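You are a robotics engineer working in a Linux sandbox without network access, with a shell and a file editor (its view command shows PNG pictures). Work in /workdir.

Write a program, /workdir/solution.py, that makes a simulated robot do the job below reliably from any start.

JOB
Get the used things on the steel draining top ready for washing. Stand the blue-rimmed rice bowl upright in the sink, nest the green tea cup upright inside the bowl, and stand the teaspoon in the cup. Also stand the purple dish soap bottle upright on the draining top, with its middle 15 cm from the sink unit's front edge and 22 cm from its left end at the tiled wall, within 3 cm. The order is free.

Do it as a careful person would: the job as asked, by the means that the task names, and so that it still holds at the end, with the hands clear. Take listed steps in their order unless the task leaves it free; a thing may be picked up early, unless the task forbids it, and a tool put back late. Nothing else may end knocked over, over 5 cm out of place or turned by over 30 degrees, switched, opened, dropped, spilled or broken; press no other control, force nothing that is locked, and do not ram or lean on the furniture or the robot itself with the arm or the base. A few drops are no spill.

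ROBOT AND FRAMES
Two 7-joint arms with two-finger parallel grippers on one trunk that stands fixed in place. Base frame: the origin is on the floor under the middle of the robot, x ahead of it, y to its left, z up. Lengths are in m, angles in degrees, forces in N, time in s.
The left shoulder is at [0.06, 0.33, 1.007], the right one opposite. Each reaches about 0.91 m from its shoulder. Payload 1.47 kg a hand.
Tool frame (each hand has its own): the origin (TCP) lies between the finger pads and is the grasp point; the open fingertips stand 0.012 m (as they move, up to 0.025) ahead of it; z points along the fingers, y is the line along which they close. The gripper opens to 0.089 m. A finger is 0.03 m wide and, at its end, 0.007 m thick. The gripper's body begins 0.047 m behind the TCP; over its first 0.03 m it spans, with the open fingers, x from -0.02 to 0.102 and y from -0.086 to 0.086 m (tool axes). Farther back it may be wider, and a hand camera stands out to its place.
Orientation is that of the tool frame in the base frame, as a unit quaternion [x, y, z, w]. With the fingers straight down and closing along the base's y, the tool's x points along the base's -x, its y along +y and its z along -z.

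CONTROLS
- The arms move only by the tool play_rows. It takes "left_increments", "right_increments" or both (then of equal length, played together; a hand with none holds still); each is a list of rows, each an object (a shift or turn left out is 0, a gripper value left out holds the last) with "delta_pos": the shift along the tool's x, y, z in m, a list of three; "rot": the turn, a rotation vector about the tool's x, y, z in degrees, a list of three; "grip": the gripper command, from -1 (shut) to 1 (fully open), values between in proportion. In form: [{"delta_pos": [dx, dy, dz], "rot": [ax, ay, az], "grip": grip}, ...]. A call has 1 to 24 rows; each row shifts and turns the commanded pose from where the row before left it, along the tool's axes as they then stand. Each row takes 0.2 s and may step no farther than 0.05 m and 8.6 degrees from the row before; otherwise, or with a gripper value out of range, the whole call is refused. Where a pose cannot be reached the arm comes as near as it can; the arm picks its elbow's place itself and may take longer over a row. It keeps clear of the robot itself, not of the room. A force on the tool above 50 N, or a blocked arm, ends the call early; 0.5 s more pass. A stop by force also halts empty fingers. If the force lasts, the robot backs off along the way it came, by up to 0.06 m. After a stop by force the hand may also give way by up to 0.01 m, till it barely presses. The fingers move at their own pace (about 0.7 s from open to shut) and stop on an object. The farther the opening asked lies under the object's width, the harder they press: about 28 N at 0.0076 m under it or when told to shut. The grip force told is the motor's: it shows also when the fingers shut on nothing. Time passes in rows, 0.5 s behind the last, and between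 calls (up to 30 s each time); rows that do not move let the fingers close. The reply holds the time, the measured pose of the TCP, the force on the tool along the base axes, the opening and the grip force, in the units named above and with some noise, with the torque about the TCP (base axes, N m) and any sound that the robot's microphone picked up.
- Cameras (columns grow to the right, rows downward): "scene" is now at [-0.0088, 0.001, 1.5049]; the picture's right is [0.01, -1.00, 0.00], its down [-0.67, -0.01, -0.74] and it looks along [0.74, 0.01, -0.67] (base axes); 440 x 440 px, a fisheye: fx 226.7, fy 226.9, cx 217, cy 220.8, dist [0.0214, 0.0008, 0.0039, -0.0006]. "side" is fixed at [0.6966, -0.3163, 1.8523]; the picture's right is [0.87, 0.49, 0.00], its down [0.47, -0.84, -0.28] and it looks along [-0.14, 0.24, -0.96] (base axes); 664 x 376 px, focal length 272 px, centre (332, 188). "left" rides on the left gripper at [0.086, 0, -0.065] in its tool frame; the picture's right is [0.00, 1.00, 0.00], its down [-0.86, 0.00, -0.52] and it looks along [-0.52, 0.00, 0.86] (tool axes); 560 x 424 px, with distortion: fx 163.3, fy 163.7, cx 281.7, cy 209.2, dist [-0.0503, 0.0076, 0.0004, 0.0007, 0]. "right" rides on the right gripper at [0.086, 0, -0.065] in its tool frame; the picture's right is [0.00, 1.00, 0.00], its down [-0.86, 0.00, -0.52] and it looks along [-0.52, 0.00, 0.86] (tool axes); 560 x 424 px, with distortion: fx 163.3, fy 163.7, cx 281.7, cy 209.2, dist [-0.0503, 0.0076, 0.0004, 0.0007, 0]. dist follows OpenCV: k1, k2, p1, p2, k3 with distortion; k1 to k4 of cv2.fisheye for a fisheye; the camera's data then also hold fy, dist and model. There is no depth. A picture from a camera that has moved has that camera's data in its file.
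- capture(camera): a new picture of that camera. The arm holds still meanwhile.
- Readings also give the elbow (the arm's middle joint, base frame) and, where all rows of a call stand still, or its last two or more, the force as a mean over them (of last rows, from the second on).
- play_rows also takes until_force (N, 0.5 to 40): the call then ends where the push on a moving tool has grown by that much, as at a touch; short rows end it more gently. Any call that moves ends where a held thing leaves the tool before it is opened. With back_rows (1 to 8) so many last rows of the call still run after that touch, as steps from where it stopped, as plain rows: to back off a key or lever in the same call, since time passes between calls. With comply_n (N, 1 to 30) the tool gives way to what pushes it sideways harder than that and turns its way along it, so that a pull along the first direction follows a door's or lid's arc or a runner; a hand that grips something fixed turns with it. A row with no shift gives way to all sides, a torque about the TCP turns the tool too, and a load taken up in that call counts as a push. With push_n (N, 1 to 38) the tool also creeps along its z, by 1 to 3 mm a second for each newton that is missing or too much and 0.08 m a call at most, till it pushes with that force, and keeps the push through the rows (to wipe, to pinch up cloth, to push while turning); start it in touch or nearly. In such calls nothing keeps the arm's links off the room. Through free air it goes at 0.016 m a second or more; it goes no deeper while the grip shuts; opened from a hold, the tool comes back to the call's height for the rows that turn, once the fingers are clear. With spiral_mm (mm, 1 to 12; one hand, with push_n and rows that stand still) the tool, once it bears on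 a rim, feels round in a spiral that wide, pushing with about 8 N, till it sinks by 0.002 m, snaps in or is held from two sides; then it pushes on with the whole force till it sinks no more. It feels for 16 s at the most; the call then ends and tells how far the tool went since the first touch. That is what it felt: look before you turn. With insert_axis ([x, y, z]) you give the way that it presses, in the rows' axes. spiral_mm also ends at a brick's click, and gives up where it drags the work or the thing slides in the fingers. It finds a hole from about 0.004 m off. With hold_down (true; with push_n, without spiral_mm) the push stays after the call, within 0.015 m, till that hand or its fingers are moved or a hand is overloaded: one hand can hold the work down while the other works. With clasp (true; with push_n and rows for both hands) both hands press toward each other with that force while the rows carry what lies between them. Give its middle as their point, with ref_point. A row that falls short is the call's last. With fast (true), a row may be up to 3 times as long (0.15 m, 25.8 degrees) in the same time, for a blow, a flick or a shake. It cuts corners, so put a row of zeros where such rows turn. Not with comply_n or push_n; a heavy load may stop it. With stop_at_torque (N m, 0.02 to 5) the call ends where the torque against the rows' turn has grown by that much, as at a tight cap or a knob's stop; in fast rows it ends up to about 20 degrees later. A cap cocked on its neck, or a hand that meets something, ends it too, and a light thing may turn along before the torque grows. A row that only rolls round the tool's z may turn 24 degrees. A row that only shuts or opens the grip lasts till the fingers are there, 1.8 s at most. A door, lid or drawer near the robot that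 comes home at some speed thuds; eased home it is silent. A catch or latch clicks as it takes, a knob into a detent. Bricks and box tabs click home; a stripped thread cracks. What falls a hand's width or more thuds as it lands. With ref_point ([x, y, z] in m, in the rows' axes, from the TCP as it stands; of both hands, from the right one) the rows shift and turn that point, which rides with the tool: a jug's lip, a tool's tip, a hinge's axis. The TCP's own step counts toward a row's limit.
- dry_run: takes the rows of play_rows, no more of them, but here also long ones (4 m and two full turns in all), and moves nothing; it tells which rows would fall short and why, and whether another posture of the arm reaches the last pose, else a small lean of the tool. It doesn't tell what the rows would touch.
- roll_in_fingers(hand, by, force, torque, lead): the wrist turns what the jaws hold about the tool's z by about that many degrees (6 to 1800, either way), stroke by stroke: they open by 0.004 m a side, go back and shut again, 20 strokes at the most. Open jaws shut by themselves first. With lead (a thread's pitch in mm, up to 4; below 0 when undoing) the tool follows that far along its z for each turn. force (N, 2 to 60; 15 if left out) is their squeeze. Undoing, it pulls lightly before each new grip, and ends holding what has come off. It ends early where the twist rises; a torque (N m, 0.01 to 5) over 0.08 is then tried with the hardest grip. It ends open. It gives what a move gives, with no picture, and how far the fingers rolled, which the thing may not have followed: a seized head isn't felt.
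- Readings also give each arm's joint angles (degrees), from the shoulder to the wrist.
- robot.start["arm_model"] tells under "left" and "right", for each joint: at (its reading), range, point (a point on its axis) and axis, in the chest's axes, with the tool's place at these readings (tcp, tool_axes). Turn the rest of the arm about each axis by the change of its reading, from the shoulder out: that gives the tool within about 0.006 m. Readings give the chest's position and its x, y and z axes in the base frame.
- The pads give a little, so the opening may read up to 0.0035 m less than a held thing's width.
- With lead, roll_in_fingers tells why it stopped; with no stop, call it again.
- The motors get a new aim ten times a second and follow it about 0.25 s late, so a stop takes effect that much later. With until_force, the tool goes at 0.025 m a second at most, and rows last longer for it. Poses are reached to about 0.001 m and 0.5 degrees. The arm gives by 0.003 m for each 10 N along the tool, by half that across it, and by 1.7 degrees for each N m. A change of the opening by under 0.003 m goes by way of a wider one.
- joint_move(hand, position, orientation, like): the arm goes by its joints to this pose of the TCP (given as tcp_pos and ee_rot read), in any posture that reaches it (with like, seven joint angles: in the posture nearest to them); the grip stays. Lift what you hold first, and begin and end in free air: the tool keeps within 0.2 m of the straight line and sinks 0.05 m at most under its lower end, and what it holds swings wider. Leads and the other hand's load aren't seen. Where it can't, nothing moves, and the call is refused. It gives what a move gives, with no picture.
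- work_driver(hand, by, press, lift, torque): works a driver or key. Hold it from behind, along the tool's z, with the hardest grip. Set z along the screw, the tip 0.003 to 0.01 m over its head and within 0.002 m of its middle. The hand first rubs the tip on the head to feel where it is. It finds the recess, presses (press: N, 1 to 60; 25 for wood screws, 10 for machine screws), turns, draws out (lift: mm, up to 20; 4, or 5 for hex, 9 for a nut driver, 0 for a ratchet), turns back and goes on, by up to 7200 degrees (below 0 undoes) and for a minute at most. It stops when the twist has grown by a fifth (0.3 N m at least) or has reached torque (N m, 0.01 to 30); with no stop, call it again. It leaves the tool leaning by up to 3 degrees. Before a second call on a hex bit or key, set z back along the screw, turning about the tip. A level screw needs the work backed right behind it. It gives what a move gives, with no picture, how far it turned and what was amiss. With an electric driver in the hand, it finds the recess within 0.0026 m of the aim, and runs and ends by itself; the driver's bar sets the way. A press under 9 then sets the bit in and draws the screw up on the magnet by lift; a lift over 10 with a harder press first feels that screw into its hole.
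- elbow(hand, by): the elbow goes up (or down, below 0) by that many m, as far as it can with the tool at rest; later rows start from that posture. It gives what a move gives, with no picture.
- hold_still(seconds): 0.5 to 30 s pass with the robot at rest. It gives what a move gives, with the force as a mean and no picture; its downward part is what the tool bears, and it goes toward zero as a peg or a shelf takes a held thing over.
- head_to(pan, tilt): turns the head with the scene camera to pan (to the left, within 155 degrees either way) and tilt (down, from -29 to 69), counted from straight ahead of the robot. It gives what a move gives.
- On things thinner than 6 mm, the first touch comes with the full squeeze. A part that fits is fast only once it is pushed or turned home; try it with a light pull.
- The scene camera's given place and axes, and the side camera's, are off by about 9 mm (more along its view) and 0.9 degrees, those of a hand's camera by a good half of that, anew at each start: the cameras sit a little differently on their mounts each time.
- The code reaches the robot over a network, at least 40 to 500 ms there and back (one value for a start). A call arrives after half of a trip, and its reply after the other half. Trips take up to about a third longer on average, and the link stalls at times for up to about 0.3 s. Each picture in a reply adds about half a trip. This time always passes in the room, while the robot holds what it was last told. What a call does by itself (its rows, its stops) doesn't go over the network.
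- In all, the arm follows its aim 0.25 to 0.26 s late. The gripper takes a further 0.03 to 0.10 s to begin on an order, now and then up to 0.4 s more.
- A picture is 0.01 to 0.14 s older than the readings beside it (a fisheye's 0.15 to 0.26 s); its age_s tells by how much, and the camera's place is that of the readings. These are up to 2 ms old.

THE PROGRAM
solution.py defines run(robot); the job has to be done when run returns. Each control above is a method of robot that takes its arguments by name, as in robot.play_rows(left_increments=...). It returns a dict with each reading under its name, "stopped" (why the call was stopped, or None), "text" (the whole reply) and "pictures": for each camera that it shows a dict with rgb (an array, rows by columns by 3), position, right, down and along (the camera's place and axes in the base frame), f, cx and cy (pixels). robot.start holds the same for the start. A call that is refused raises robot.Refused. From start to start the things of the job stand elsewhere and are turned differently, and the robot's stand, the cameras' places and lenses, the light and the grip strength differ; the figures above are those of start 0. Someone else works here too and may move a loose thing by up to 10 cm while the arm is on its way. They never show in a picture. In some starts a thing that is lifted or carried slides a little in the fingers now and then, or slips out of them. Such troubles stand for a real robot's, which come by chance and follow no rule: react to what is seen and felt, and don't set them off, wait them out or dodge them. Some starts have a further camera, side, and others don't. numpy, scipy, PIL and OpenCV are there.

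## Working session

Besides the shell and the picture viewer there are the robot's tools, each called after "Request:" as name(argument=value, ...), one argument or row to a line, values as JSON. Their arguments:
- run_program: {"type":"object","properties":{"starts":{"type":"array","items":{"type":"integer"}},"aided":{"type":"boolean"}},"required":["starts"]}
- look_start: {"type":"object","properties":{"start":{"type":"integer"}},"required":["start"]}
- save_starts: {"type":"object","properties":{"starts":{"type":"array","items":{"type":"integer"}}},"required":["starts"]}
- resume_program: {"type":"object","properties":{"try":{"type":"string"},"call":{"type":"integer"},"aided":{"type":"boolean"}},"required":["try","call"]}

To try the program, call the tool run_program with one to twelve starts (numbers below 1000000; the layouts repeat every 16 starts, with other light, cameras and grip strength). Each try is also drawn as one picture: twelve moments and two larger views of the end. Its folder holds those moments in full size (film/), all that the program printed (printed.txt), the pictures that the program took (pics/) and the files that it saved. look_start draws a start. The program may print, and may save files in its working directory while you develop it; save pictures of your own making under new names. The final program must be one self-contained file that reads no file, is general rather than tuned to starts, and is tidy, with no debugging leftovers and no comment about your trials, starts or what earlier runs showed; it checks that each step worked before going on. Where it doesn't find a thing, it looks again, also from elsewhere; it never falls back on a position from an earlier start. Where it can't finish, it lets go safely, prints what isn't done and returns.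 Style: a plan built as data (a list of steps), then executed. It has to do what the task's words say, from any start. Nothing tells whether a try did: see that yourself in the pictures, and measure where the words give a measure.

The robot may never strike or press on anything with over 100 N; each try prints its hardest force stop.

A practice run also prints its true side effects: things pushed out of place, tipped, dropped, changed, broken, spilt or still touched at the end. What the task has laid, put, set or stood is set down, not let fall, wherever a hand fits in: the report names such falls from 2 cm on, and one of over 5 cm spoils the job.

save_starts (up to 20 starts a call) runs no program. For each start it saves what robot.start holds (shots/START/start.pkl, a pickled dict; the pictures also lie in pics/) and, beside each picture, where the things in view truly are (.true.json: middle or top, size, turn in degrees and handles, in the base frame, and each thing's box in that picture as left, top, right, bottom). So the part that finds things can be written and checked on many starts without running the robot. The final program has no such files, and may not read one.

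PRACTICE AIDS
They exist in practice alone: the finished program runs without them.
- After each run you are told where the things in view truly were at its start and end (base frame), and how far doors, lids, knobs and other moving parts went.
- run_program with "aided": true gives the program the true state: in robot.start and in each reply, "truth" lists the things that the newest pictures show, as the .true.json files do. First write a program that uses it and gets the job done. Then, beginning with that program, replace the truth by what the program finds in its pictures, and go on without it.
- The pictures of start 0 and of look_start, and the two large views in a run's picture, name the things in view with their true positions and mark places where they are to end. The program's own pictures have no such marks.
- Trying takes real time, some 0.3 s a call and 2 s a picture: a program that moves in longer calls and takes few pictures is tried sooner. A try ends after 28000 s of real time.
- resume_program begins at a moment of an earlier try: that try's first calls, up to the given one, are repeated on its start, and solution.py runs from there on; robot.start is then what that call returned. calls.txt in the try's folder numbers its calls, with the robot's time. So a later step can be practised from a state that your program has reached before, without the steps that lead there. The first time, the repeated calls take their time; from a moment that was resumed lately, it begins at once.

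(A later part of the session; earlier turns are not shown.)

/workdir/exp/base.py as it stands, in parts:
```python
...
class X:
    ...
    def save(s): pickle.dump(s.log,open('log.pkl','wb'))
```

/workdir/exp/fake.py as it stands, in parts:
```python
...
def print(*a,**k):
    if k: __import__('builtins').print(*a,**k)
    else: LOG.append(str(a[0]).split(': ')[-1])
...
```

Request:
run_program(
  starts=[3024,3025,3026,3027,3028,3029,3030,3031,3032,3033,3034,3035],
  aided=false,
)

```text
start 3024: the program ran to its end; ended at 482 s after 213 calls; force stops 0; side effects: none; picture: runs/036_start3024/film.png
truly, at the start (base frame, m): used rice bowl middle [0.495, 0.213, 0.831], turned -95.0 degrees; sink bowl top [0.59, -0.146, 0.64], turned -90.0 degrees; tea cup middle [0.625, 0.22, 0.839], turned -101.0 degrees; teaspoon middle [0.408, 0.428, 0.802], turned -140.0 degrees; dish soap bottle middle [0.781, -0.453, 0.894], turned -5.0 degrees; draining top top [0.55, 0.32, 0.8], turned -90.0 degrees; heater outlet lever middle [0.652, -0.124, 0.94], turned to 0.0 degrees (shut 0.0, open 70.0); heater gas cock middle [0.8, 0.42, 1.007], turned to 90.0 degrees (shut 0.0, open 90.0); heater outlet hose middle [0.711, -0.021, 0.988], turned to 0.0 degrees (shut 0.0, open 40.0); heater ignition button middle [0.738, 0.05, 1.093], slid to -0.0 (shut 0.0, open 0.005); net sponge middle [0.515, -0.472, 1.163], turned -85.0 degrees; spare gas cock middle [0.8, 0.333, 0.897], turned to 0.0 degrees (shut 0.0, open 90.0); heater temperature dial middle [0.753, 0.05, 1.093], turned to 100.0 degrees (shut 0.0, open 200.0); heater battery drawer middle [0.829, 0.225, 1.076], slid to 0.0 (shut 0.0, open 0.085); microfibre cloth middle [0.723, 0.334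, 1.404], its own corners [[0.651, 0.297, 1.324], [0.791, 0.356, 1.332], [0.79, 0.372, 1.337], [0.644, 0.318, 1.341]], 9% lying open; microfibre cloth middle [0.722, 0.334, 1.408], its own corners [[0.666, 0.276, 1.33], [0.789, 0.352, 1.329], [0.78, 0.377, 1.332], [0.644, 0.338, 1.34]], 15% lying open
truly, at the end (base frame, m): used rice bowl middle [0.517, -0.102, 0.671], turned -73.0 degrees; sink bowl top [0.59, -0.146, 0.64], turned -90.0 degrees; tea cup middle [0.519, -0.101, 0.687], turned -104.0 degrees; teaspoon middle [0.517, -0.123, 0.711], turned 81.0 degrees; dish soap bottle middle [0.5, 0.272, 0.894], turned 81.0 degrees; draining top top [0.55, 0.32, 0.8], turned -90.0 degrees; net sponge middle [0.515, -0.472, 1.163], turned -85.0 degrees
truly, parts that move: heater outlet lever turns from 0 (shut) to 70 (open) degrees: 0 at the start, 0 to 0 on the way, 0 at the end; heater gas cock turns from 0 (shut) to 90 (open) degrees: 90 at the start, 90 to 90 on the way, 90 at the end; heater outlet hose turns from 0 (shut) to 40 (open) degrees: 0 at the start, 0 to 0 on the way, 0 at the end; heater ignition button slides from 0 (shut) to 5 (open) mm: -0 at the start, -0 to -0 on the way, -0 at the end; spare gas cock turns from 0 (shut) to 90 (open) degrees: 0 at the start, 0 to 0 on the way, 0 at the end; heater temperature dial turns from 0 (shut) to 200 (open) degrees: 100 at the start, 100 to 100 on the way, 100 at the end; heater battery drawer slides from 0 (shut) to 85 (open) mm: 0 at the start, 0 to 0 on the way, 0 at the end; cold tap spout turns from 0 (shut) to 100 (open) degrees: 0 at the start, 0 to 0 on the way, 0 at the end
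Done: stand the bowl in the sink
Done: nest the cup in the bowl
Done: stand the spoon in the cup
Done: stand the soap on the draining top

start 3025: the program ran to its end; ended at 308 s after 153 calls; force stops 0; side effects: none; picture: runs/036_start3025/film.png
truly, at the start (base frame, m): used rice bowl middle [0.413, 0.303, 0.831], turned 9.0 degrees; sink bowl top [0.59, -0.146, 0.64], turned -90.0 degrees; tea cup middle [0.676, 0.271, 0.839], turned -70.0 degrees; teaspoon middle [0.577, 0.265, 0.802], turned 99.0 degrees; dish soap bottle middle [0.749, -0.453, 0.894], turned -152.0 degrees; draining top top [0.55, 0.32, 0.8], turned -90.0 degrees; heater outlet lever middle [0.652, -0.124, 0.94], turned to 0.0 degrees (shut 0.0, open 70.0); heater ignition button middle [0.738, 0.05, 1.093], slid to -0.0 (shut 0.0, open 0.005); heater outlet hose middle [0.711, -0.022, 0.988], turned to 0.0 degrees (shut 0.0, open 40.0); heater temperature dial middle [0.753, 0.05, 1.093], turned to 100.0 degrees (shut 0.0, open 200.0); microfibre cloth middle [0.723, 0.334, 1.404], its own corners [[0.651, 0.297, 1.324], [0.791, 0.356, 1.332], [0.79, 0.372, 1.337], [0.644, 0.318, 1.341]], 9% lying open; microfibre cloth middle [0.722, 0.334, 1.408], its own corners [[0.666, 0.276, 1.33], [0.79, 0.352, 1.329], [0.78, 0.376, 1.332], [0.644, 0.338, 1.34]], 15% lying open; heater gas cock middle [0.8, 0.42, 1.007], turned to 90.0 degrees (shut 0.0, open 90.0); net sponge middle [0.514, -0.472, 1.163], turned -85.0 degrees
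truly, at the end (base frame, m): used rice bowl middle [0.516, -0.106, 0.671], turned -33.0 degrees; sink bowl top [0.59, -0.146, 0.64], turned -90.0 degrees; tea cup middle [0.516, -0.107, 0.687], turned -89.0 degrees; teaspoon middle [0.512, -0.127, 0.711], turned 79.0 degrees; dish soap bottle middle [0.487, 0.266, 0.894], turned -60.0 degrees; draining top top [0.55, 0.32, 0.8], turned -90.0 degrees; net sponge middle [0.514, -0.472, 1.163], turned -85.0 degrees
truly, parts that move: heater outlet lever turns from 0 (shut) to 70 (open) degrees: 0 at the start, 0 to 0 on the way, 0 at the end; heater ignition button slides from 0 (shut) to 5 (open) mm: -0 at the start, -0 to -0 on the way, -0 at the end; heater outlet hose turns from 0 (shut) to 40 (open) degrees: 0 at the start, 0 to 0 on the way, 0 at the end; heater temperature dial turns from 0 (shut) to 200 (open) degrees: 100 at the start, 100 to 100 on the way, 100 at the end; heater gas cock turns from 0 (shut) to 90 (open) degrees: 90 at the start, 90 to 90 on the way, 90 at the end; heater water valve turns from 0 (shut) to 180 (open) degrees: 180 at the start, 180 to 180 on the way, 180 at the end; cold tap spout turns from 0 (shut) to 100 (open) degrees: 0 at the start, 0 to 0 on the way, 0 at the end; cold tap handle turns from 0 (shut) to 150 (open) degrees: 0 at the start, 0 to 0 on the way, 0 at the end
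Done: stand the bowl in the sink
Done: nest the cup in the bowl
Done: stand the spoon in the cup
Done: stand the soap on the draining top

start 3026: the program ran to its end; ended at 351 s after 157 calls; force stops 0; side effects: none; picture: runs/036_start3026/film.png
truly, at the start (base frame, m): used rice bowl middle [0.471, 0.423, 0.831], turned -81.0 degrees; sink bowl top [0.64, -0.146, 0.64], turned -90.0 degrees; tea cup middle [0.757, 0.245, 0.839], turned 8.0 degrees; teaspoon middle [0.578, 0.287, 0.802], turned -3.0 degrees; dish soap bottle middle [0.845, -0.455, 0.894], turned -107.0 degrees; draining top top [0.6, 0.32, 0.8], turned -90.0 degrees; heater outlet lever middle [0.702, -0.124, 0.94], turned to 0.0 degrees (shut 0.0, open 70.0); heater gas cock middle [0.85, 0.42, 1.007], turned to 90.0 degrees (shut 0.0, open 90.0); heater outlet hose middle [0.761, -0.021, 0.988], turned to 0.0 degrees (shut 0.0, open 40.0); microfibre cloth middle [0.773, 0.334, 1.404], its own corners [[0.701, 0.297, 1.324], [0.841, 0.356, 1.332], [0.84, 0.372, 1.337], [0.694, 0.318, 1.341]], 9% lying open; heater ignition button middle [0.788, 0.05, 1.093], slid to -0.0 (shut 0.0, open 0.005); microfibre cloth middle [0.772, 0.334, 1.408], its own corners [[0.716, 0.276, 1.33], [0.839, 0.352, 1.329], [0.83, 0.377, 1.332], [0.694, 0.338, 1.34]], 15% lying open; heater battery drawer middle [0.879, 0.225, 1.076], slid to 0.0 (shut 0.0, open 0.085); spare gas cock middle [0.85, 0.333, 0.897], turned to 0.0 degrees (shut 0.0, open 90.0); heater temperature dial middle [0.803, 0.05, 1.093], turned to 100.0 degrees (shut 0.0, open 200.0); drain lid middle [0.787, 0.418, 0.813], turned -65.0 degrees
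truly, at the end (base frame, m): used rice bowl middle [0.566, -0.095, 0.671], turned -159.0 degrees; sink bowl top [0.64, -0.146, 0.64], turned -90.0 degrees; tea cup middle [0.565, -0.096, 0.687], turned -68.0 degrees; teaspoon middle [0.56, -0.116, 0.711], turned 78.0 degrees; dish soap bottle middle [0.552, 0.272, 0.894], turned -21.0 degrees; draining top top [0.6, 0.32, 0.8], turned -90.0 degrees; net sponge middle [0.565, -0.472, 1.163], turned -85.0 degrees
truly, parts that move: heater outlet lever turns from 0 (shut) to 70 (open) degrees: 0 at the start, 0 to 0 on the way, 0 at the end; heater gas cock turns from 0 (shut) to 90 (open) degrees: 90 at the start, 90 to 90 on the way, 90 at the end; heater outlet hose turns from 0 (shut) to 40 (open) degrees: 0 at the start, 0 to 0 on the way, 0 at the end; heater ignition button slides from 0 (shut) to 5 (open) mm: -0 at the start, -0 to -0 on the way, -0 at the end; heater battery drawer slides from 0 (shut) to 85 (open) mm: 0 at the start, 0 to 0 on the way, 0 at the end; spare gas cock turns from 0 (shut) to 90 (open) degrees: 0 at the start, 0 to 0 on the way, 0 at the end; heater temperature dial turns from 0 (shut) to 200 (open) degrees: 100 at the start, 100 to 100 on the way, 100 at the end; cold tap spout turns from 0 (shut) to 100 (open) degrees: 0 at the start, 0 to 0 on the way, 0 at the end
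Done: stand the bowl in the sink
Done: nest the cup in the bowl
Done: stand the spoon in the cup
Done: stand the soap on the draining top

start 3027: the program ran to its end; ended at 441 s after 180 calls; force stops 0; side effects: none; picture: runs/036_start3027/film.png
truly, at the start (base frame, m): used rice bowl middle [0.3, 0.35, 0.831], turned 82.0 degrees; sink bowl top [0.49, -0.146, 0.64], turned -90.0 degrees; tea cup middle [0.516, 0.236, 0.839], turned 146.0 degrees; teaspoon middle [0.42, 0.449, 0.802], turned 178.0 degrees; dish soap bottle middle [0.525, -0.468, 0.894], turned 146.0 degrees; draining top top [0.45, 0.32, 0.8], turned -90.0 degrees; heater ignition button middle [0.638, 0.05, 1.093], slid to -0.0 (shut 0.0, open 0.005); heater outlet hose middle [0.611, -0.021, 0.988], turned to 0.0 degrees (shut 0.0, open 40.0); heater temperature dial middle [0.653, 0.05, 1.093], turned to 100.0 degrees (shut 0.0, open 200.0); heater outlet lever middle [0.552, -0.124, 0.94], turned to 0.0 degrees (shut 0.0, open 70.0); heater capacity slider middle [0.682, 0.083, 1.018], slid to 0.032 (shut 0.0, open 0.032); heater water valve middle [0.745, -0.131, 1.049], turned to 180.0 degrees (shut 0.0, open 180.0); cold tap handle middle [0.745, -0.185, 1.042], turned to 0.0 degrees (shut 0.0, open 150.0); cold tap spout middle [0.671, -0.234, 0.922], turned to 0.0 degrees (shut 0.0, open 100.0); microfibre cloth middle [0.623, 0.334, 1.404], its own corners [[0.551, 0.297, 1.324], [0.691, 0.356, 1.332], [0.69, 0.372, 1.337], [0.544, 0.318, 1.341]], 9% lying open; microfibre cloth middle [0.622, 0.334, 1.408], its own corners [[0.566, 0.276, 1.33], [0.689, 0.352, 1.329], [0.68, 0.377, 1.332], [0.544, 0.338, 1.34]], 15% lying open
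truly, at the end (base frame, m): used rice bowl middle [0.422, -0.101, 0.671], turned 20.0 degrees; sink bowl top [0.49, -0.146, 0.64], turned -90.0 degrees; tea cup middle [0.423, -0.1, 0.687], turned 146.0 degrees; teaspoon middle [0.411, -0.118, 0.711], turned 57.0 degrees; dish soap bottle middle [0.401, 0.272, 0.894], turned -100.0 degrees; draining top top [0.45, 0.32, 0.8], turned -90.0 degrees; net sponge middle [0.415, -0.472, 1.163], turned -85.0 degrees
truly, parts that move: heater ignition button slides from 0 (shut) to 5 (open) mm: -0 at the start, -0 to -0 on the way, -0 at the end; heater outlet hose turns from 0 (shut) to 40 (open) degrees: 0 at the start, 0 to 0 on the way, 0 at the end; heater temperature dial turns from 0 (shut) to 200 (open) degrees: 100 at the start, 100 to 100 on the way, 100 at the end; heater outlet lever turns from 0 (shut) to 70 (open) degrees: 0 at the start, 0 to 0 on the way, 0 at the end; heater capacity slider slides from 0 (shut) to 32 (open) mm: 32 at the start, 32 to 32 on the way, 32 at the end; heater water valve turns from 0 (shut) to 180 (open) degrees: 180 at the start, 180 to 180 on the way, 180 at the end; cold tap handle turns from 0 (shut) to 150 (open) degrees: 0 at the start, 0 to 0 on the way, 0 at the end; cold tap spout turns from 0 (shut) to 100 (open) degrees: 0 at the start, 0 to 0 on the way, 0 at the end
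Done: stand the bowl in the sink
Done: nest the cup in the bowl
Done: stand the spoon in the cup
Done: stand the soap on the draining top

start 3028: the program ran to its end; ended at 334 s after 186 calls; force stops 0; side effects: none; picture: runs/036_start3028/film.png
truly, at the start (base frame, m): used rice bowl middle [0.399, 0.344, 0.831], turned -140.0 degrees; sink bowl top [0.54, -0.146, 0.64], turned -90.0 degrees; tea cup middle [0.507, 0.191, 0.839], turned 177.0 degrees; teaspoon middle [0.594, 0.261, 0.802], turned -179.0 degrees; dish soap bottle middle [0.637, -0.474, 0.894], turned 12.0 degrees; draining top top [0.5, 0.32, 0.8], turned -90.0 degrees; heater outlet hose middle [0.661, -0.022, 0.988], turned to 0.0 degrees (shut 0.0, open 40.0); heater outlet lever middle [0.602, -0.124, 0.94], turned to 0.0 degrees (shut 0.0, open 70.0); heater ignition button middle [0.688, 0.05, 1.093], slid to -0.0 (shut 0.0, open 0.005); heater temperature dial middle [0.703, 0.05, 1.093], turned to 100.0 degrees (shut 0.0, open 200.0); heater capacity slider middle [0.732, 0.083, 1.018], slid to 0.032 (shut 0.0, open 0.032); heater water valve middle [0.795, -0.131, 1.049], turned to 180.0 degrees (shut 0.0, open 180.0); cold tap handle middle [0.795, -0.185, 1.042], turned to 0.0 degrees (shut 0.0, open 150.0); cold tap spout middle [0.721, -0.235, 0.922], turned to 0.0 degrees (shut 0.0, open 100.0); heater battery drawer middle [0.779, 0.225, 1.076], slid to 0.0 (shut 0.0, open 0.085); net sponge middle [0.464, -0.472, 1.163], turned -85.0 degrees
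truly, at the end (base frame, m): used rice bowl middle [0.467, -0.104, 0.671], turned -165.0 degrees; sink bowl top [0.54, -0.146, 0.64], turned -90.0 degrees; tea cup middle [0.468, -0.103, 0.687], turned -158.0 degrees; teaspoon middle [0.456, -0.122, 0.712], turned 60.0 degrees; dish soap bottle middle [0.451, 0.271, 0.894], turned 120.0 degrees; draining top top [0.5, 0.32, 0.8], turned -90.0 degrees; net sponge middle [0.464, -0.472, 1.163], turned -85.0 degrees
truly, parts that move: heater outlet hose turns from 0 (shut) to 40 (open) degrees: 0 at the start, 0 to 0 on the way, 0 at the end; heater outlet lever turns from 0 (shut) to 70 (open) degrees: 0 at the start, 0 to 0 on the way, 0 at the end; heater ignition button slides from 0 (shut) to 5 (open) mm: -0 at the start, -0 to -0 on the way, -0 at the end; heater temperature dial turns from 0 (shut) to 200 (open) degrees: 100 at the start, 100 to 100 on the way, 100 at the end; heater capacity slider slides from 0 (shut) to 32 (open) mm: 32 at the start, 32 to 32 on the way, 32 at the end; heater water valve turns from 0 (shut) to 180 (open) degrees: 180 at the start, 180 to 180 on the way, 180 at the end; cold tap handle turns from 0 (shut) to 150 (open) degrees: 0 at the start, 0 to 0 on the way, 0 at the end; cold tap spout turns from 0 (shut) to 100 (open) degrees: 0 at the start, 0 to 0 on the way, 0 at the end
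Done: stand the bowl in the sink
Done: nest the cup in the bowl
Done: stand the spoon in the cup
Done: stand the soap on the draining top

start 3029: the program ran to its end; ended at 336 s after 165 calls; force stops 0; side effects: none; picture: runs/036_start3029/film.png
truly, at the start (base frame, m): used rice bowl middle [0.413, 0.213, 0.831], turned 153.0 degrees; sink bowl top [0.54, -0.146, 0.64], turned -90.0 degrees; tea cup middle [0.557, 0.181, 0.839], turned -175.0 degrees; teaspoon middle [0.578, 0.281, 0.802], turned -3.0 degrees; dish soap bottle middle [0.691, -0.459, 0.894], turned 0.0 degrees; draining top top [0.5, 0.32, 0.8], turned -90.0 degrees; heater outlet lever middle [0.602, -0.124, 0.94], turned to 0.0 degrees (shut 0.0, open 70.0); heater outlet hose middle [0.661, -0.021, 0.988], turned to 0.0 degrees (shut 0.0, open 40.0); heater ignition button middle [0.688, 0.05, 1.093], slid to -0.0 (shut 0.0, open 0.005); heater temperature dial middle [0.703, 0.05, 1.093], turned to 100.0 degrees (shut 0.0, open 200.0); net sponge middle [0.465, -0.472, 1.163], turned -85.0 degrees; heater capacity slider middle [0.732, 0.083, 1.018], slid to 0.032 (shut 0.0, open 0.032); heater water valve middle [0.795, -0.131, 1.049], turned to 180.0 degrees (shut 0.0, open 180.0); microfibre cloth middle [0.673, 0.334, 1.404], its own corners [[0.601, 0.297, 1.324], [0.741, 0.356, 1.332], [0.74, 0.372, 1.337], [0.594, 0.318, 1.341]], 9% lying open; microfibre cloth middle [0.672, 0.334, 1.408], its own corners [[0.616, 0.276, 1.33], [0.739, 0.352, 1.329], [0.73, 0.377, 1.332], [0.594, 0.338, 1.34]], 15% lying open; cold tap spout middle [0.721, -0.234, 0.922], turned to 0.0 degrees (shut 0.0, open 100.0)
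truly, at the end (base frame, m): used rice bowl middle [0.465, -0.102, 0.671], turned 128.0 degrees; sink bowl top [0.54, -0.146, 0.64], turned -90.0 degrees; tea cup middle [0.464, -0.101, 0.687], turned -177.0 degrees; teaspoon middle [0.453, -0.111, 0.706], turned 54.0 degrees; dish soap bottle middle [0.447, 0.272, 0.894], turned 120.0 degrees; draining top top [0.5, 0.32, 0.8], turned -90.0 degrees; net sponge middle [0.465, -0.472, 1.163], turned -85.0 degrees
truly, parts that move: heater outlet lever turns from 0 (shut) to 70 (open) degrees: 0 at the start, 0 to 0 on the way, 0 at the end; heater outlet hose turns from 0 (shut) to 40 (open) degrees: 0 at the start, 0 to 0 on the way, 0 at the end; heater ignition button slides from 0 (shut) to 5 (open) mm: -0 at the start, -0 to -0 on the way, -0 at the end; heater temperature dial turns from 0 (shut) to 200 (open) degrees: 100 at the start, 100 to 100 on the way, 100 at the end; heater capacity slider slides from 0 (shut) to 32 (open) mm: 32 at the start, 32 to 32 on the way, 32 at the end; heater water valve turns from 0 (shut) to 180 (open) degrees: 180 at the start, 180 to 180 on the way, 180 at the end; cold tap spout turns from 0 (shut) to 100 (open) degrees: 0 at the start, 0 to 0 on the way, 0 at the end; cold tap handle turns from 0 (shut) to 150 (open) degrees: 0 at the start, 0 to 0 on the way, 0 at the end
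Done: stand the bowl in the sink
Done: nest the cup in the bowl
Done: stand the spoon in the cup
Done: stand the soap on the draining top

start 3030: the program ran to its end; ended at 334 s after 167 calls; force stops 0; side effects: none; picture: runs/036_start3030/film.png
truly, at the start (base frame, m): used rice bowl middle [0.418, 0.184, 0.831], turned -87.0 degrees; sink bowl top [0.59, -0.146, 0.64], turned -90.0 degrees; tea cup middle [0.578, 0.197, 0.839], turned 66.0 degrees; teaspoon middle [0.438, 0.298, 0.802], turned 19.0 degrees; dish soap bottle middle [0.784, -0.461, 0.894], turned -55.0 degrees; draining top top [0.55, 0.32, 0.8], turned -90.0 degrees; heater outlet lever middle [0.652, -0.124, 0.94], turned to 0.0 degrees (shut 0.0, open 70.0); net sponge middle [0.514, -0.472, 1.163], turned -85.0 degrees; heater outlet hose middle [0.711, -0.022, 0.988], turned to 0.0 degrees (shut 0.0, open 40.0); heater ignition button middle [0.738, 0.05, 1.093], slid to -0.0 (shut 0.0, open 0.005); heater temperature dial middle [0.753, 0.05, 1.093], turned to 100.0 degrees (shut 0.0, open 200.0)
truly, at the end (base frame, m): used rice bowl middle [0.518, -0.1, 0.671], turned 33.0 degrees; sink bowl top [0.59, -0.146, 0.64], turned -90.0 degrees; tea cup middle [0.518, -0.102, 0.687], turned 61.0 degrees; teaspoon middle [0.512, -0.122, 0.71], turned 76.0 degrees; dish soap bottle middle [0.496, 0.271, 0.894], turned 19.0 degrees; draining top top [0.55, 0.32, 0.8], turned -90.0 degrees; net sponge middle [0.514, -0.472, 1.163], turned -85.0 degrees
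truly, parts that move: heater outlet lever turns from 0 (shut) to 70 (open) degrees: 0 at the start, 0 to 0 on the way, 0 at the end; heater outlet hose turns from 0 (shut) to 40 (open) degrees: 0 at the start, 0 to 0 on the way, 0 at the end; heater ignition button slides from 0 (shut) to 5 (open) mm: -0 at the start, -0 to -0 on the way, -0 at the end; heater temperature dial turns from 0 (shut) to 200 (open) degrees: 100 at the start, 100 to 100 on the way, 100 at the end; cold tap spout turns from 0 (shut) to 100 (open) degrees: 0 at the start, 0 to 0 on the way, 0 at the end; heater water valve turns from 0 (shut) to 180 (open) degrees: 180 at the start, 180 to 180 on the way, 180 at the end; cold tap handle turns from 0 (shut) to 150 (open) degrees: 0 at the start, 0 to 0 on the way, 0 at the end; spare gas cock turns from 0 (shut) to 90 (open) degrees: 0 at the start, 0 to 0 on the way, 0 at the end
Done: stand the bowl in the sink
Done: nest the cup in the bowl
Done: stand the spoon in the cup
Done: stand the soap on the draining top

start 3031: the program ran to its end; ended at 564 s after 267 calls; force stops 0; side effects: none; picture: runs/036_start3031/film.png
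truly, at the start (base frame, m): used rice bowl middle [0.421, 0.357, 0.831], turned -148.0 degrees; sink bowl top [0.59, -0.146, 0.64], turned -90.0 degrees; tea cup middle [0.47, 0.213, 0.839], turned -56.0 degrees; teaspoon middle [0.527, 0.381, 0.802], turned -90.0 degrees; dish soap bottle middle [0.685, -0.467, 0.894], turned 86.0 degrees; draining top top [0.55, 0.32, 0.8], turned -90.0 degrees; heater outlet lever middle [0.652, -0.124, 0.94], turned to 0.0 degrees (shut 0.0, open 70.0); heater ignition button middle [0.738, 0.05, 1.093], slid to -0.0 (shut 0.0, open 0.005); heater outlet hose middle [0.711, -0.022, 0.988], turned to 0.0 degrees (shut 0.0, open 40.0); heater temperature dial middle [0.753, 0.05, 1.093], turned to 100.0 degrees (shut 0.0, open 200.0); heater capacity slider middle [0.782, 0.083, 1.018], slid to 0.032 (shut 0.0, open 0.032)
truly, at the end (base frame, m): used rice bowl middle [0.519, -0.104, 0.671], turned -58.0 degrees; sink bowl top [0.59, -0.146, 0.64], turned -90.0 degrees; tea cup middle [0.52, -0.106, 0.687], turned -61.0 degrees; teaspoon middle [0.509, -0.124, 0.711], turned 58.0 degrees; dish soap bottle middle [0.498, 0.271, 0.894], turned -160.0 degrees; draining top top [0.55, 0.32, 0.8], turned -90.0 degrees; net sponge middle [0.514, -0.472, 1.163], turned -85.0 degrees
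truly, parts that move: heater outlet lever turns from 0 (shut) to 70 (open) degrees: 0 at the start, 0 to 0 on the way, 0 at the end; heater ignition button slides from 0 (shut) to 5 (open) mm: -0 at the start, -0 to -0 on the way, -0 at the end; heater outlet hose turns from 0 (shut) to 40 (open) degrees: 0 at the start, 0 to 0 on the way, 0 at the end; heater temperature dial turns from 0 (shut) to 200 (open) degrees: 100 at the start, 100 to 100 on the way, 100 at the end; heater capacity slider slides from 0 (shut) to 32 (open) mm: 32 at the start, 32 to 32 on the way, 32 at the end; cold tap spout turns from 0 (shut) to 100 (open) degrees: 0 at the start, 0 to 0 on the way, 0 at the end; heater water valve turns from 0 (shut) to 180 (open) degrees: 180 at the start, 180 to 180 on the way, 180 at the end; cold tap handle turns from 0 (shut) to 150 (open) degrees: 0 at the start, 0 to 0 on the way, 0 at the end
nest the cup in the bowl: the left arm did not arrive: stopped in row 2 (left hand): the held thing left the tool; the commanded pose is now the measured one
nest the cup in the bowl: the left arm did not arrive: stopped in row 6 (left hand): the held thing left the tool; the commanded pose is now the measured one
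stand the spoon in the cup: the left arm did not arrive: stopped in row 1 (left hand): the held thing left the tool; the commanded pose is now the measured one
Done: stand the bowl in the sink
Done: nest the cup in the bowl
Done: stand the spoon in the cup
Done: stand the soap on the draining top

start 3032: the program ran to its end; ended at 321 s after 164 calls; force stops 0; side effects: none; picture: runs/036_start3032/film.png
truly, at the start (base frame, m): used rice bowl middle [0.435, 0.21, 0.831], turned -119.0 degrees; sink bowl top [0.59, -0.146, 0.64], turned -90.0 degrees; tea cup middle [0.642, 0.27, 0.839], turned 104.0 degrees; teaspoon middle [0.441, 0.387, 0.802], turned 132.0 degrees; dish soap bottle middle [0.795, -0.438, 0.894], turned -128.0 degrees; draining top top [0.55, 0.32, 0.8], turned -90.0 degrees; heater outlet lever middle [0.652, -0.124, 0.94], turned to 0.0 degrees (shut 0.0, open 70.0); heater outlet hose middle [0.711, -0.022, 0.988], turned to 0.0 degrees (shut 0.0, open 40.0); heater ignition button middle [0.738, 0.05, 1.093], slid to -0.0 (shut 0.0, open 0.005); microfibre cloth middle [0.723, 0.334, 1.404], its own corners [[0.651, 0.297, 1.324], [0.791, 0.356, 1.332], [0.79, 0.372, 1.337], [0.644, 0.318, 1.341]], 9% lying open; microfibre cloth middle [0.722, 0.334, 1.408], its own corners [[0.666, 0.276, 1.33], [0.79, 0.352, 1.329], [0.78, 0.376, 1.332], [0.644, 0.338, 1.34]], 15% lying open; heater temperature dial middle [0.753, 0.05, 1.093], turned to 100.0 degrees (shut 0.0, open 200.0); net sponge middle [0.514, -0.472, 1.163], turned -85.0 degrees; heater gas cock middle [0.8, 0.42, 1.007], turned to 90.0 degrees (shut 0.0, open 90.0); lower rail arm middle [0.757, 0.35, 1.44], turned to 0.0 degrees (shut 0.0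, open 50.0)
truly, at the end (base frame, m): used rice bowl middle [0.517, -0.104, 0.671], turned -159.0 degrees; sink bowl top [0.59, -0.146, 0.64], turned -90.0 degrees; tea cup middle [0.517, -0.105, 0.687], turned 104.0 degrees; teaspoon middle [0.514, -0.126, 0.711], turned 81.0 degrees; dish soap bottle middle [0.498, 0.271, 0.894], turned -78.0 degrees; draining top top [0.55, 0.32, 0.8], turned -90.0 degrees; net sponge middle [0.514, -0.472, 1.163], turned -85.0 degrees
truly, parts that move: heater outlet lever turns from 0 (shut) to 70 (open) degrees: 0 at the start, 0 to 0 on the way, 0 at the end; heater outlet hose turns from 0 (shut) to 40 (open) degrees: 0 at the start, 0 to 0 on the way, 0 at the end; heater ignition button slides from 0 (shut) to 5 (open) mm: -0 at the start, -0 to -0 on the way, -0 at the end; heater temperature dial turns from 0 (shut) to 200 (open) degrees: 100 at the start, 100 to 100 on the way, 100 at the end; heater gas cock turns from 0 (shut) to 90 (open) degrees: 90 at the start, 90 to 90 on the way, 90 at the end; lower rail arm turns from 0 (shut) to 50 (open) degrees: 0 at the start, 0 to 0 on the way, 0 at the end; cold tap spout turns from 0 (shut) to 100 (open) degrees: 0 at the start, 0 to 0 on the way, 0 at the end; heater capacity slider slides from 0 (shut) to 32 (open) mm: 32 at the start, 32 to 32 on the way, 32 at the end
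Done: stand the bowl in the sink
Done: nest the cup in the bowl
Done: stand the spoon in the cup
Done: stand the soap on the draining top

start 3033: the program ran to its end; ended at 555 s after 261 calls; force stops 0; side effects: none; picture: runs/036_start3033/film.png
truly, at the start (base frame, m): used rice bowl middle [0.42, 0.248, 0.831], turned 170.0 degrees; sink bowl top [0.59, -0.146, 0.64], turned -90.0 degrees; tea cup middle [0.581, 0.191, 0.839], turned 12.0 degrees; teaspoon middle [0.464, 0.391, 0.802], turned -17.0 degrees; dish soap bottle middle [0.805, -0.443, 0.894], turned 67.0 degrees; draining top top [0.55, 0.32, 0.8], turned -90.0 degrees; heater outlet lever middle [0.652, -0.124, 0.94], turned to 0.0 degrees (shut 0.0, open 70.0); heater outlet hose middle [0.711, -0.022, 0.988], turned to 0.0 degrees (shut 0.0, open 40.0); heater ignition button middle [0.738, 0.05, 1.093], slid to -0.0 (shut 0.0, open 0.005); heater temperature dial middle [0.753, 0.05, 1.093], turned to 100.0 degrees (shut 0.0, open 200.0); net sponge middle [0.514, -0.472, 1.163], turned -85.0 degrees; heater capacity slider middle [0.782, 0.083, 1.018], slid to 0.032 (shut 0.0, open 0.032)
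truly, at the end (base frame, m): used rice bowl middle [0.518, -0.098, 0.671], turned -31.0 degrees; sink bowl top [0.59, -0.146, 0.64], turned -90.0 degrees; tea cup middle [0.517, -0.099, 0.687], turned 11.0 degrees; teaspoon middle [0.508, -0.12, 0.713], turned 64.0 degrees; dish soap bottle middle [0.502, 0.273, 0.894], turned 136.0 degrees; draining top top [0.55, 0.32, 0.8], turned -90.0 degrees; net sponge middle [0.514, -0.472, 1.163], turned -85.0 degrees
truly, parts that move: heater outlet lever turns from 0 (shut) to 70 (open) degrees: 0 at the start, 0 to 0 on the way, 0 at the end; heater outlet hose turns from 0 (shut) to 40 (open) degrees: 0 at the start, 0 to 0 on the way, 0 at the end; heater ignition button slides from 0 (shut) to 5 (open) mm: -0 at the start, -0 to -0 on the way, -0 at the end; heater temperature dial turns from 0 (shut) to 200 (open) degrees: 100 at the start, 100 to 100 on the way, 100 at the end; heater capacity slider slides from 0 (shut) to 32 (open) mm: 32 at the start, 32 to 32 on the way, 32 at the end; cold tap spout turns from 0 (shut) to 100 (open) degrees: 0 at the start, 0 to 0 on the way, 0 at the end; heater water valve turns from 0 (shut) to 180 (open) degrees: 180 at the start, 180 to 180 on the way, 180 at the end; cold tap handle turns from 0 (shut) to 150 (open) degrees: 0 at the start, 0 to 0 on the way, 0 at the end
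stand the spoon in the cup: the left arm did not arrive: stopped in row 7 (left hand): the held thing left the tool; the commanded pose is now the measured one
stand the spoon in the cup: the fingers did not get hold of the spoon
stand the spoon in the cup: the left arm did not arrive: stopped in row 1 (left hand): the held thing left the tool; the commanded pose is now the measured one
Done: stand the bowl in the sink
Done: nest the cup in the bowl
Done: stand the spoon in the cup
Done: stand the soap on the draining top

start 3034: the program ran to its end; ended at 385 s after 196 calls; force stops 0; side effects: none; picture: runs/036_start3034/film.png
truly, at the start (base frame, m): used rice bowl middle [0.463, 0.373, 0.831], turned 45.0 degrees; sink bowl top [0.59, -0.146, 0.64], turned -90.0 degrees; tea cup middle [0.4, 0.173, 0.839], turned 70.0 degrees; teaspoon middle [0.64, 0.372, 0.802], turned -88.0 degrees; dish soap bottle middle [0.756, -0.473, 0.894], turned -166.0 degrees; draining top top [0.55, 0.32, 0.8], turned -90.0 degrees; heater outlet lever middle [0.652, -0.124, 0.94], turned to 0.0 degrees (shut 0.0, open 70.0); heater outlet hose middle [0.711, -0.022, 0.988], turned to 0.0 degrees (shut 0.0, open 40.0); heater ignition button middle [0.738, 0.05, 1.093], slid to -0.0 (shut 0.0, open 0.005); microfibre cloth middle [0.723, 0.334, 1.404], its own corners [[0.651, 0.297, 1.324], [0.791, 0.356, 1.332], [0.79, 0.372, 1.337], [0.644, 0.318, 1.341]], 9% lying open; microfibre cloth middle [0.722, 0.334, 1.408], its own corners [[0.666, 0.276, 1.33], [0.79, 0.352, 1.329], [0.78, 0.376, 1.332], [0.644, 0.338, 1.34]], 15% lying open; heater temperature dial middle [0.753, 0.05, 1.093], turned to 100.0 degrees (shut 0.0, open 200.0)
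truly, at the end (base frame, m): used rice bowl middle [0.515, -0.101, 0.671], turned 7.0 degrees; sink bowl top [0.59, -0.146, 0.64], turned -90.0 degrees; tea cup middle [0.517, -0.101, 0.687], turned 67.0 degrees; teaspoon middle [0.513, -0.121, 0.71], turned 80.0 degrees; dish soap bottle middle [0.49, 0.271, 0.894], turned -80.0 degrees; draining top top [0.55, 0.32, 0.8], turned -90.0 degrees; net sponge middle [0.514, -0.472, 1.163], turned -85.0 degrees
truly, parts that move: heater outlet lever turns from 0 (shut) to 70 (open) degrees: 0 at the start, 0 to 0 on the way, 0 at the end; heater outlet hose turns from 0 (shut) to 40 (open) degrees: 0 at the start, 0 to 0 on the way, 0 at the end; heater ignition button slides from 0 (shut) to 5 (open) mm: -0 at the start, -0 to -0 on the way, -0 at the end; heater temperature dial turns from 0 (shut) to 200 (open) degrees: 100 at the start, 100 to 100 on the way, 100 at the end; heater capacity slider slides from 0 (shut) to 32 (open) mm: 32 at the start, 32 to 32 on the way, 32 at the end; cold tap spout turns from 0 (shut) to 100 (open) degrees: 0 at the start, 0 to 0 on the way, 0 at the end; heater water valve turns from 0 (shut) to 180 (open) degrees: 180 at the start, 180 to 180 on the way, 180 at the end; cold tap handle turns from 0 (shut) to 150 (open) degrees: 0 at the start, 0 to 0 on the way, 0 at the end
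Done: stand the bowl in the sink
Done: nest the cup in the bowl
Done: stand the spoon in the cup
Done: stand the soap on the draining top

start 3035: the program ran to its end; ended at 515 s after 253 calls; force stops 0; side effects: none; picture: runs/036_start3035/film.png
truly, at the start (base frame, m): used rice bowl middle [0.414, 0.397, 0.831], turned 134.0 degrees; sink bowl top [0.59, -0.146, 0.64], turned -90.0 degrees; tea cup middle [0.683, 0.191, 0.839], turned 114.0 degrees; teaspoon middle [0.535, 0.395, 0.802], turned -98.0 degrees; dish soap bottle middle [0.767, -0.447, 0.894], turned -110.0 degrees; draining top top [0.55, 0.32, 0.8], turned -90.0 degrees; heater outlet lever middle [0.652, -0.124, 0.94], turned to 0.0 degrees (shut 0.0, open 70.0); heater outlet hose middle [0.711, -0.022, 0.988], turned to 0.0 degrees (shut 0.0, open 40.0); heater ignition button middle [0.738, 0.05, 1.093], slid to -0.0 (shut 0.0, open 0.005); heater temperature dial middle [0.753, 0.05, 1.093], turned to 100.0 degrees (shut 0.0, open 200.0); net sponge middle [0.514, -0.472, 1.163], turned -85.0 degrees
truly, at the end (base frame, m): used rice bowl middle [0.519, -0.101, 0.671], turned 92.0 degrees; sink bowl top [0.59, -0.146, 0.64], turned -90.0 degrees; tea cup middle [0.519, -0.103, 0.687], turned -111.0 degrees; teaspoon middle [0.506, -0.12, 0.712], turned 56.0 degrees; dish soap bottle middle [0.499, 0.272, 0.894], turned -20.0 degrees; draining top top [0.55, 0.32, 0.8], turned -90.0 degrees; net sponge middle [0.514, -0.472, 1.163], turned -85.0 degrees
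truly, parts that move: heater outlet lever turns from 0 (shut) to 70 (open) degrees: 0 at the start, 0 to 0 on the way, 0 at the end; heater outlet hose turns from 0 (shut) to 40 (open) degrees: 0 at the start, 0 to 0 on the way, 0 at the end; heater ignition button slides from 0 (shut) to 5 (open) mm: -0 at the start, -0 to -0 on the way, -0 at the end; heater temperature dial turns from 0 (shut) to 200 (open) degrees: 100 at the start, 100 to 100 on the way, 100 at the end; cold tap spout turns from 0 (shut) to 100 (open) degrees: 0 at the start, 0 to 0 on the way, 0 at the end; heater capacity slider slides from 0 (shut) to 32 (open) mm: 32 at the start, 32 to 32 on the way, 32 at the end; heater water valve turns from 0 (shut) to 180 (open) degrees: 180 at the start, 180 to 180 on the way, 180 at the end; cold tap handle turns from 0 (shut) to 150 (open) degrees: 0 at the start, 0 to 0 on the way, 0 at the end
nest the cup in the bowl: the fingers did not get hold of the cup
Done: stand the bowl in the sink
Done: nest the cup in the bowl
Done: stand the spoon in the cup
Done: stand the soap on the draining top
```

```bash
cd /workdir && md5sum solution.py cand_v15.py && cp solution.py final_v15.py && ls runs/036_start3031 runs/036_start3031/film && python - <<'EOF'
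import numpy as np
r={3024:(.59,(.5,.272),(.517,-.102),(.519,-.101)),3025:(.59,(.487,.266),(.516,-.106),(.516,-.107)),3026:(.64,(.552,.272),(.566,-.095),(.565,-.096)),
3027:(.49,(.401,.272),(.422,-.101),(.423,-.1)),3028:(.54,(.451,.271),(.467,-.104),(.468,-.103)),3029:(.54,(.447,.272),(.465,-.102),(.464,-.101)),
3030:(.59,(.496,.271),(.518,-.1),(.518,-.102)),3031:(.59,(.498,.271),(.519,-.104),(.52,-.106)),3032:(.59,(.498,.271),(.517,-.104),(.517,-.105)),
3033:(.59,(.502,.273),(.518,-.098),(.517,-.099)),3034:(.59,(.49,.271),(.515,-.101),(.517,-.101)),3035:(.59,(.499,.272),(.519,-.101),(.519,-.103))}
for k,(sx,s,b,c) in r.items(): print(k,'soap miss cm %.1f'%(100*np.hypot(s[0]-(sx-.093),s[1]-.272)),'cup off bowl mm %.1f'%(1000*np.hypot(b[0]-c[0],b[1]-c[1])))
EOF
for s in 3031 3033 3035; do echo == $s; cat runs/036_start$s/printed.txt; grep -n -i 'left the tool\|thud\|sound' runs/036_start$s/calls.txt | cut -c1-260; done; echo; grep -il 'thud' runs/036_*/calls.txt
```

```text
a6556a87b34729dd321350f1afbb2e53  solution.py
a6556a87b34729dd321350f1afbb2e53  cand_v15.py
runs/036_start3031:
calls.txt
film
film.png
pics
printed.txt
solution.py

runs/036_start3031/film:
00_0s.png
01_19s.png
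02_55s.png
03_78s.png
04_112s.png
05_138s.png
06_198s.png
07_258s.png
08_330s.png
09_403s.png
10_506s.png
11_564s.png
3024 soap miss cm 0.3 cup off bowl mm 2.2
3025 soap miss cm 1.2 cup off bowl mm 1.0
3026 soap miss cm 0.5 cup off bowl mm 1.4
3027 soap miss cm 0.4 cup off bowl mm 1.4
3028 soap miss cm 0.4 cup off bowl mm 1.4
3029 soap miss cm 0.0 cup off bowl mm 1.4
3030 soap miss cm 0.1 cup off bowl mm 2.0
3031 soap miss cm 0.1 cup off bowl mm 2.2
3032 soap miss cm 0.1 cup off bowl mm 1.0
3033 soap miss cm 0.5 cup off bowl mm 1.4
3034 soap miss cm 0.7 cup off bowl mm 2.0
3035 soap miss cm 0.2 cup off bowl mm 2.0
== 3031
nest the cup in the bowl: the left arm did not arrive: stopped in row 2 (left hand): the held thing left the tool; the commanded pose is now the measured one
nest the cup in the bowl: the left arm did not arrive: stopped in row 6 (left hand): the held thing left the tool; the commanded pose is now the measured one
stand the spoon in the cup: the left arm did not arrive: stopped in row 1 (left hand): the held thing left the tool; the commanded pose is now the measured one
Done: stand the bowl in the sink
Done: nest the cup in the bowl
Done: stand the spoon in the cup
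Done: stand the soap on the draining top
== 3033
stand the spoon in the cup: the left arm did not arrive: stopped in row 7 (left hand): the held thing left the tool; the commanded pose is now the measured one
stand the spoon in the cup: the fingers did not get hold of the spoon
stand the spoon in the cup: the left arm did not arrive: stopped in row 1 (left hand): the held thing left the tool; the commanded pose is now the measured one
Done: stand the bowl in the sink
Done: nest the cup in the bowl
Done: stand the spoon in the cup
Done: stand the soap on the draining top
== 3035
nest the cup in the bowl: the fingers did not get hold of the cup
Done: stand the bowl in the sink
Done: nest the cup in the bowl
Done: stand the spoon in the cup
Done: stand the soap on the draining top
```

View /workdir/runs/036_start3031/film.png

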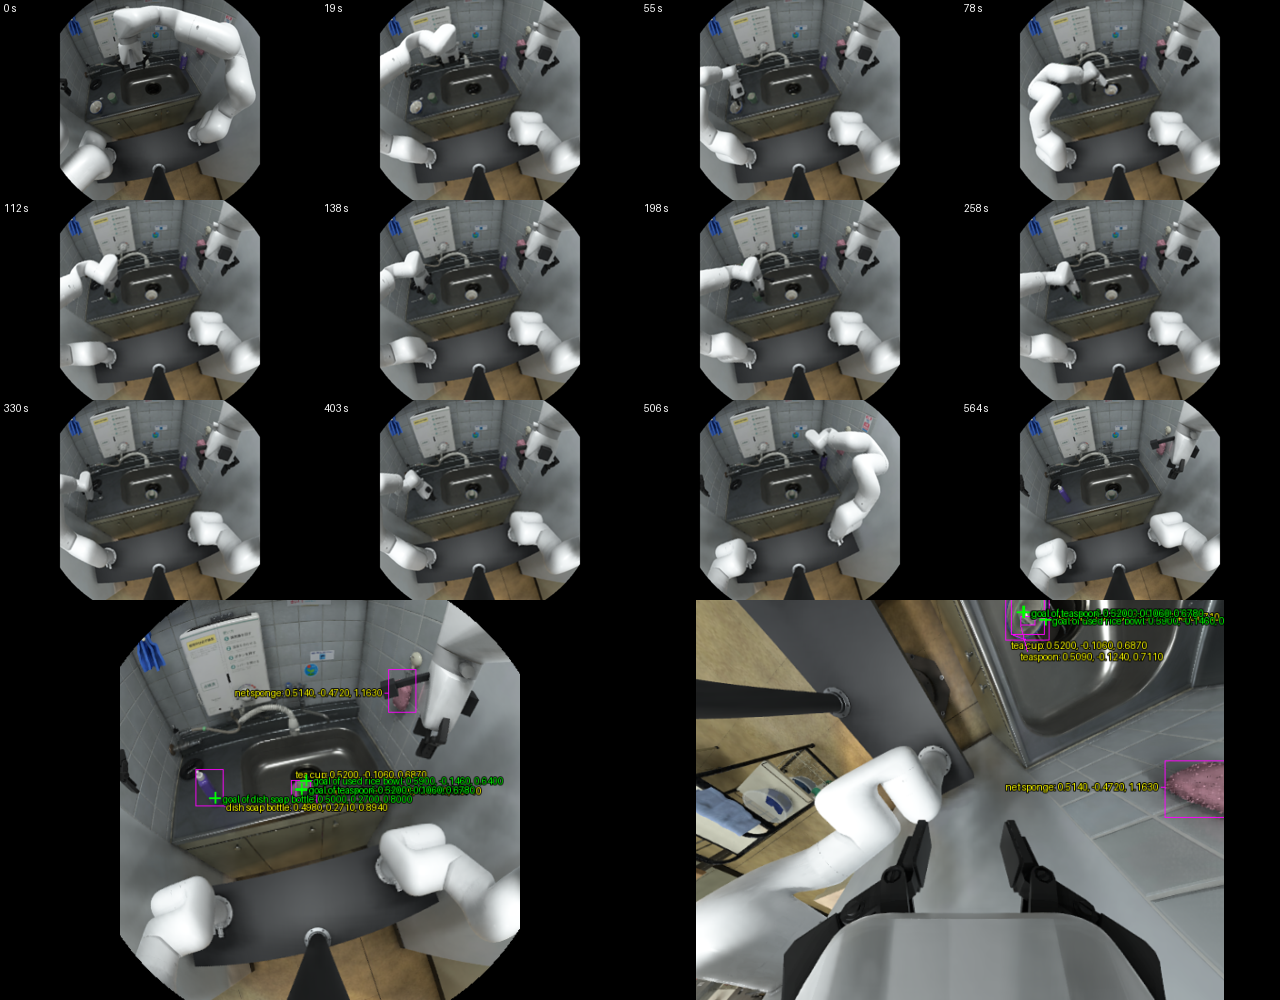

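View /workdir/runs/036_start3033/film.png

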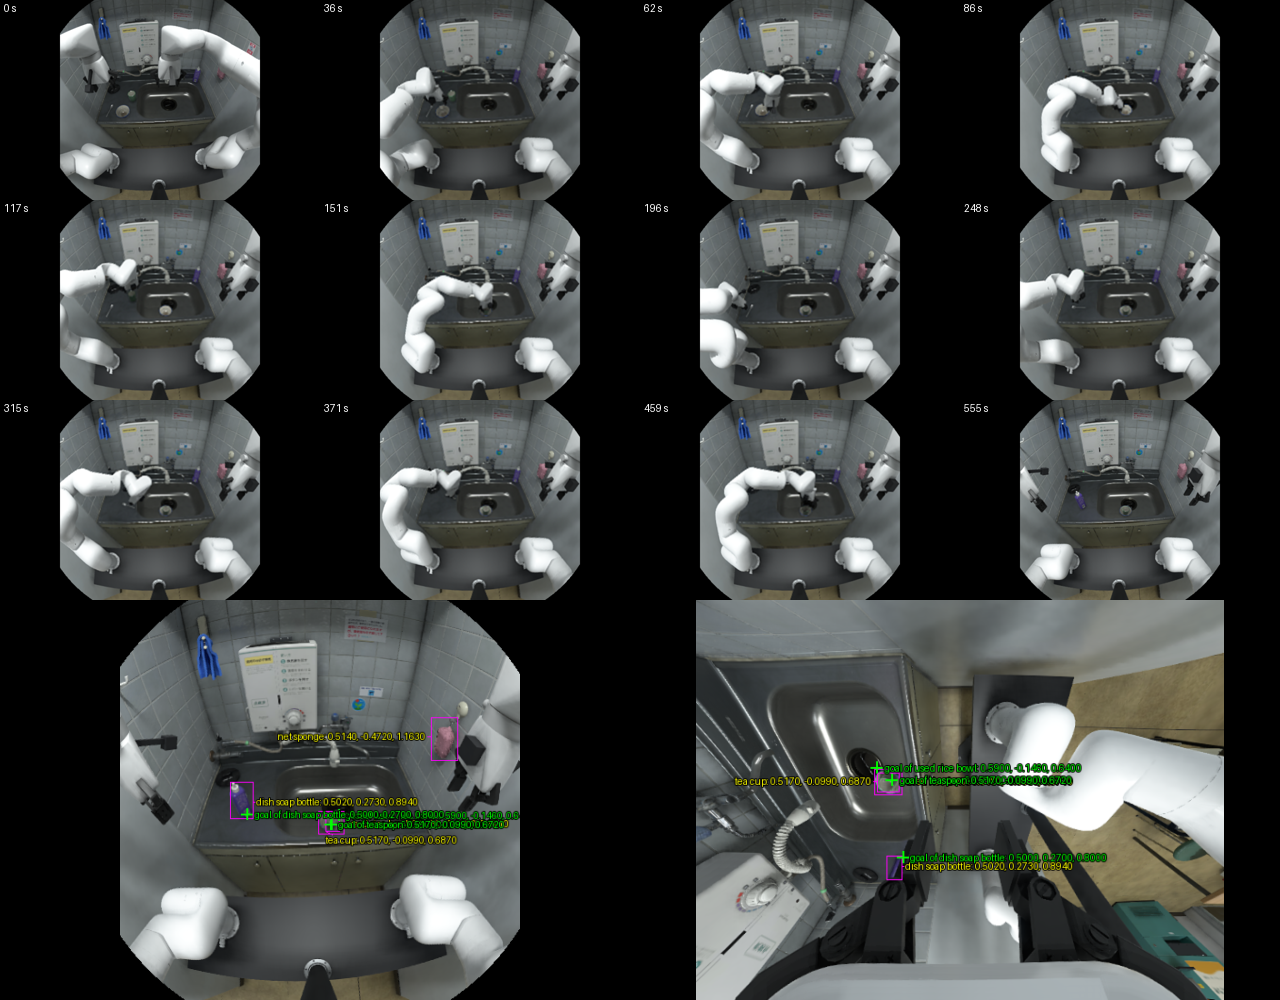

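```bash
cd /workdir && head -5 runs/036_start3031/calls.txt | cut -c1-300; echo ...; for s in 3031 3033 3035; do echo == $s; grep -n -i 'stop\|left the\|held' runs/036_start$s/calls.txt | cut -c1-220 | head -40; done; ls runs/036_start3031/pics | head -8; ls runs/036_start3031/pics | grep png | wc -l
```

```text
1 3.7 s joint_move
2 6.3 s joint_move
3 7.4 s hold_still
4 7.5 s capture
5 10.2 s joint_move
...
== 3031
== 3033
== 3035
000_left.json
000_left.png
000_right.json
000_right.png
000_scene.json
000_scene.png
000_side.json
000_side.png
59
```

```bash
cd /workdir && ulimit -v 3000000 && timeout 200 python - <<'EOF'
from PIL import Image, ImageDraw
import glob, os
def sheet(files,out,cols=8,w=200):
    h=int(w*424/560); rows=(len(files)+cols-1)//cols
    S=Image.new('RGB',(cols*w,rows*h))
    for i,f in enumerate(files):
        im=Image.open(f).convert('RGB').resize((w,h)); ImageDraw.Draw(im).text((3,3),os.path.basename(f)[:-4],fill=(255,255,0)); S.paste(im,((i%cols)*w,(i//cols)*h))
    S.save(out)
for s in (3031,3033,3035):
    f=sorted(x for x in glob.glob(f'runs/036_start{s}/pics/*.png') if 'left' in x or 'right' in x)
    print(s,len(f)); sheet(f,f'/tmp/sheet{s}.png')
EOF
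```

```text
3031 57
3033 52
3035 54
```

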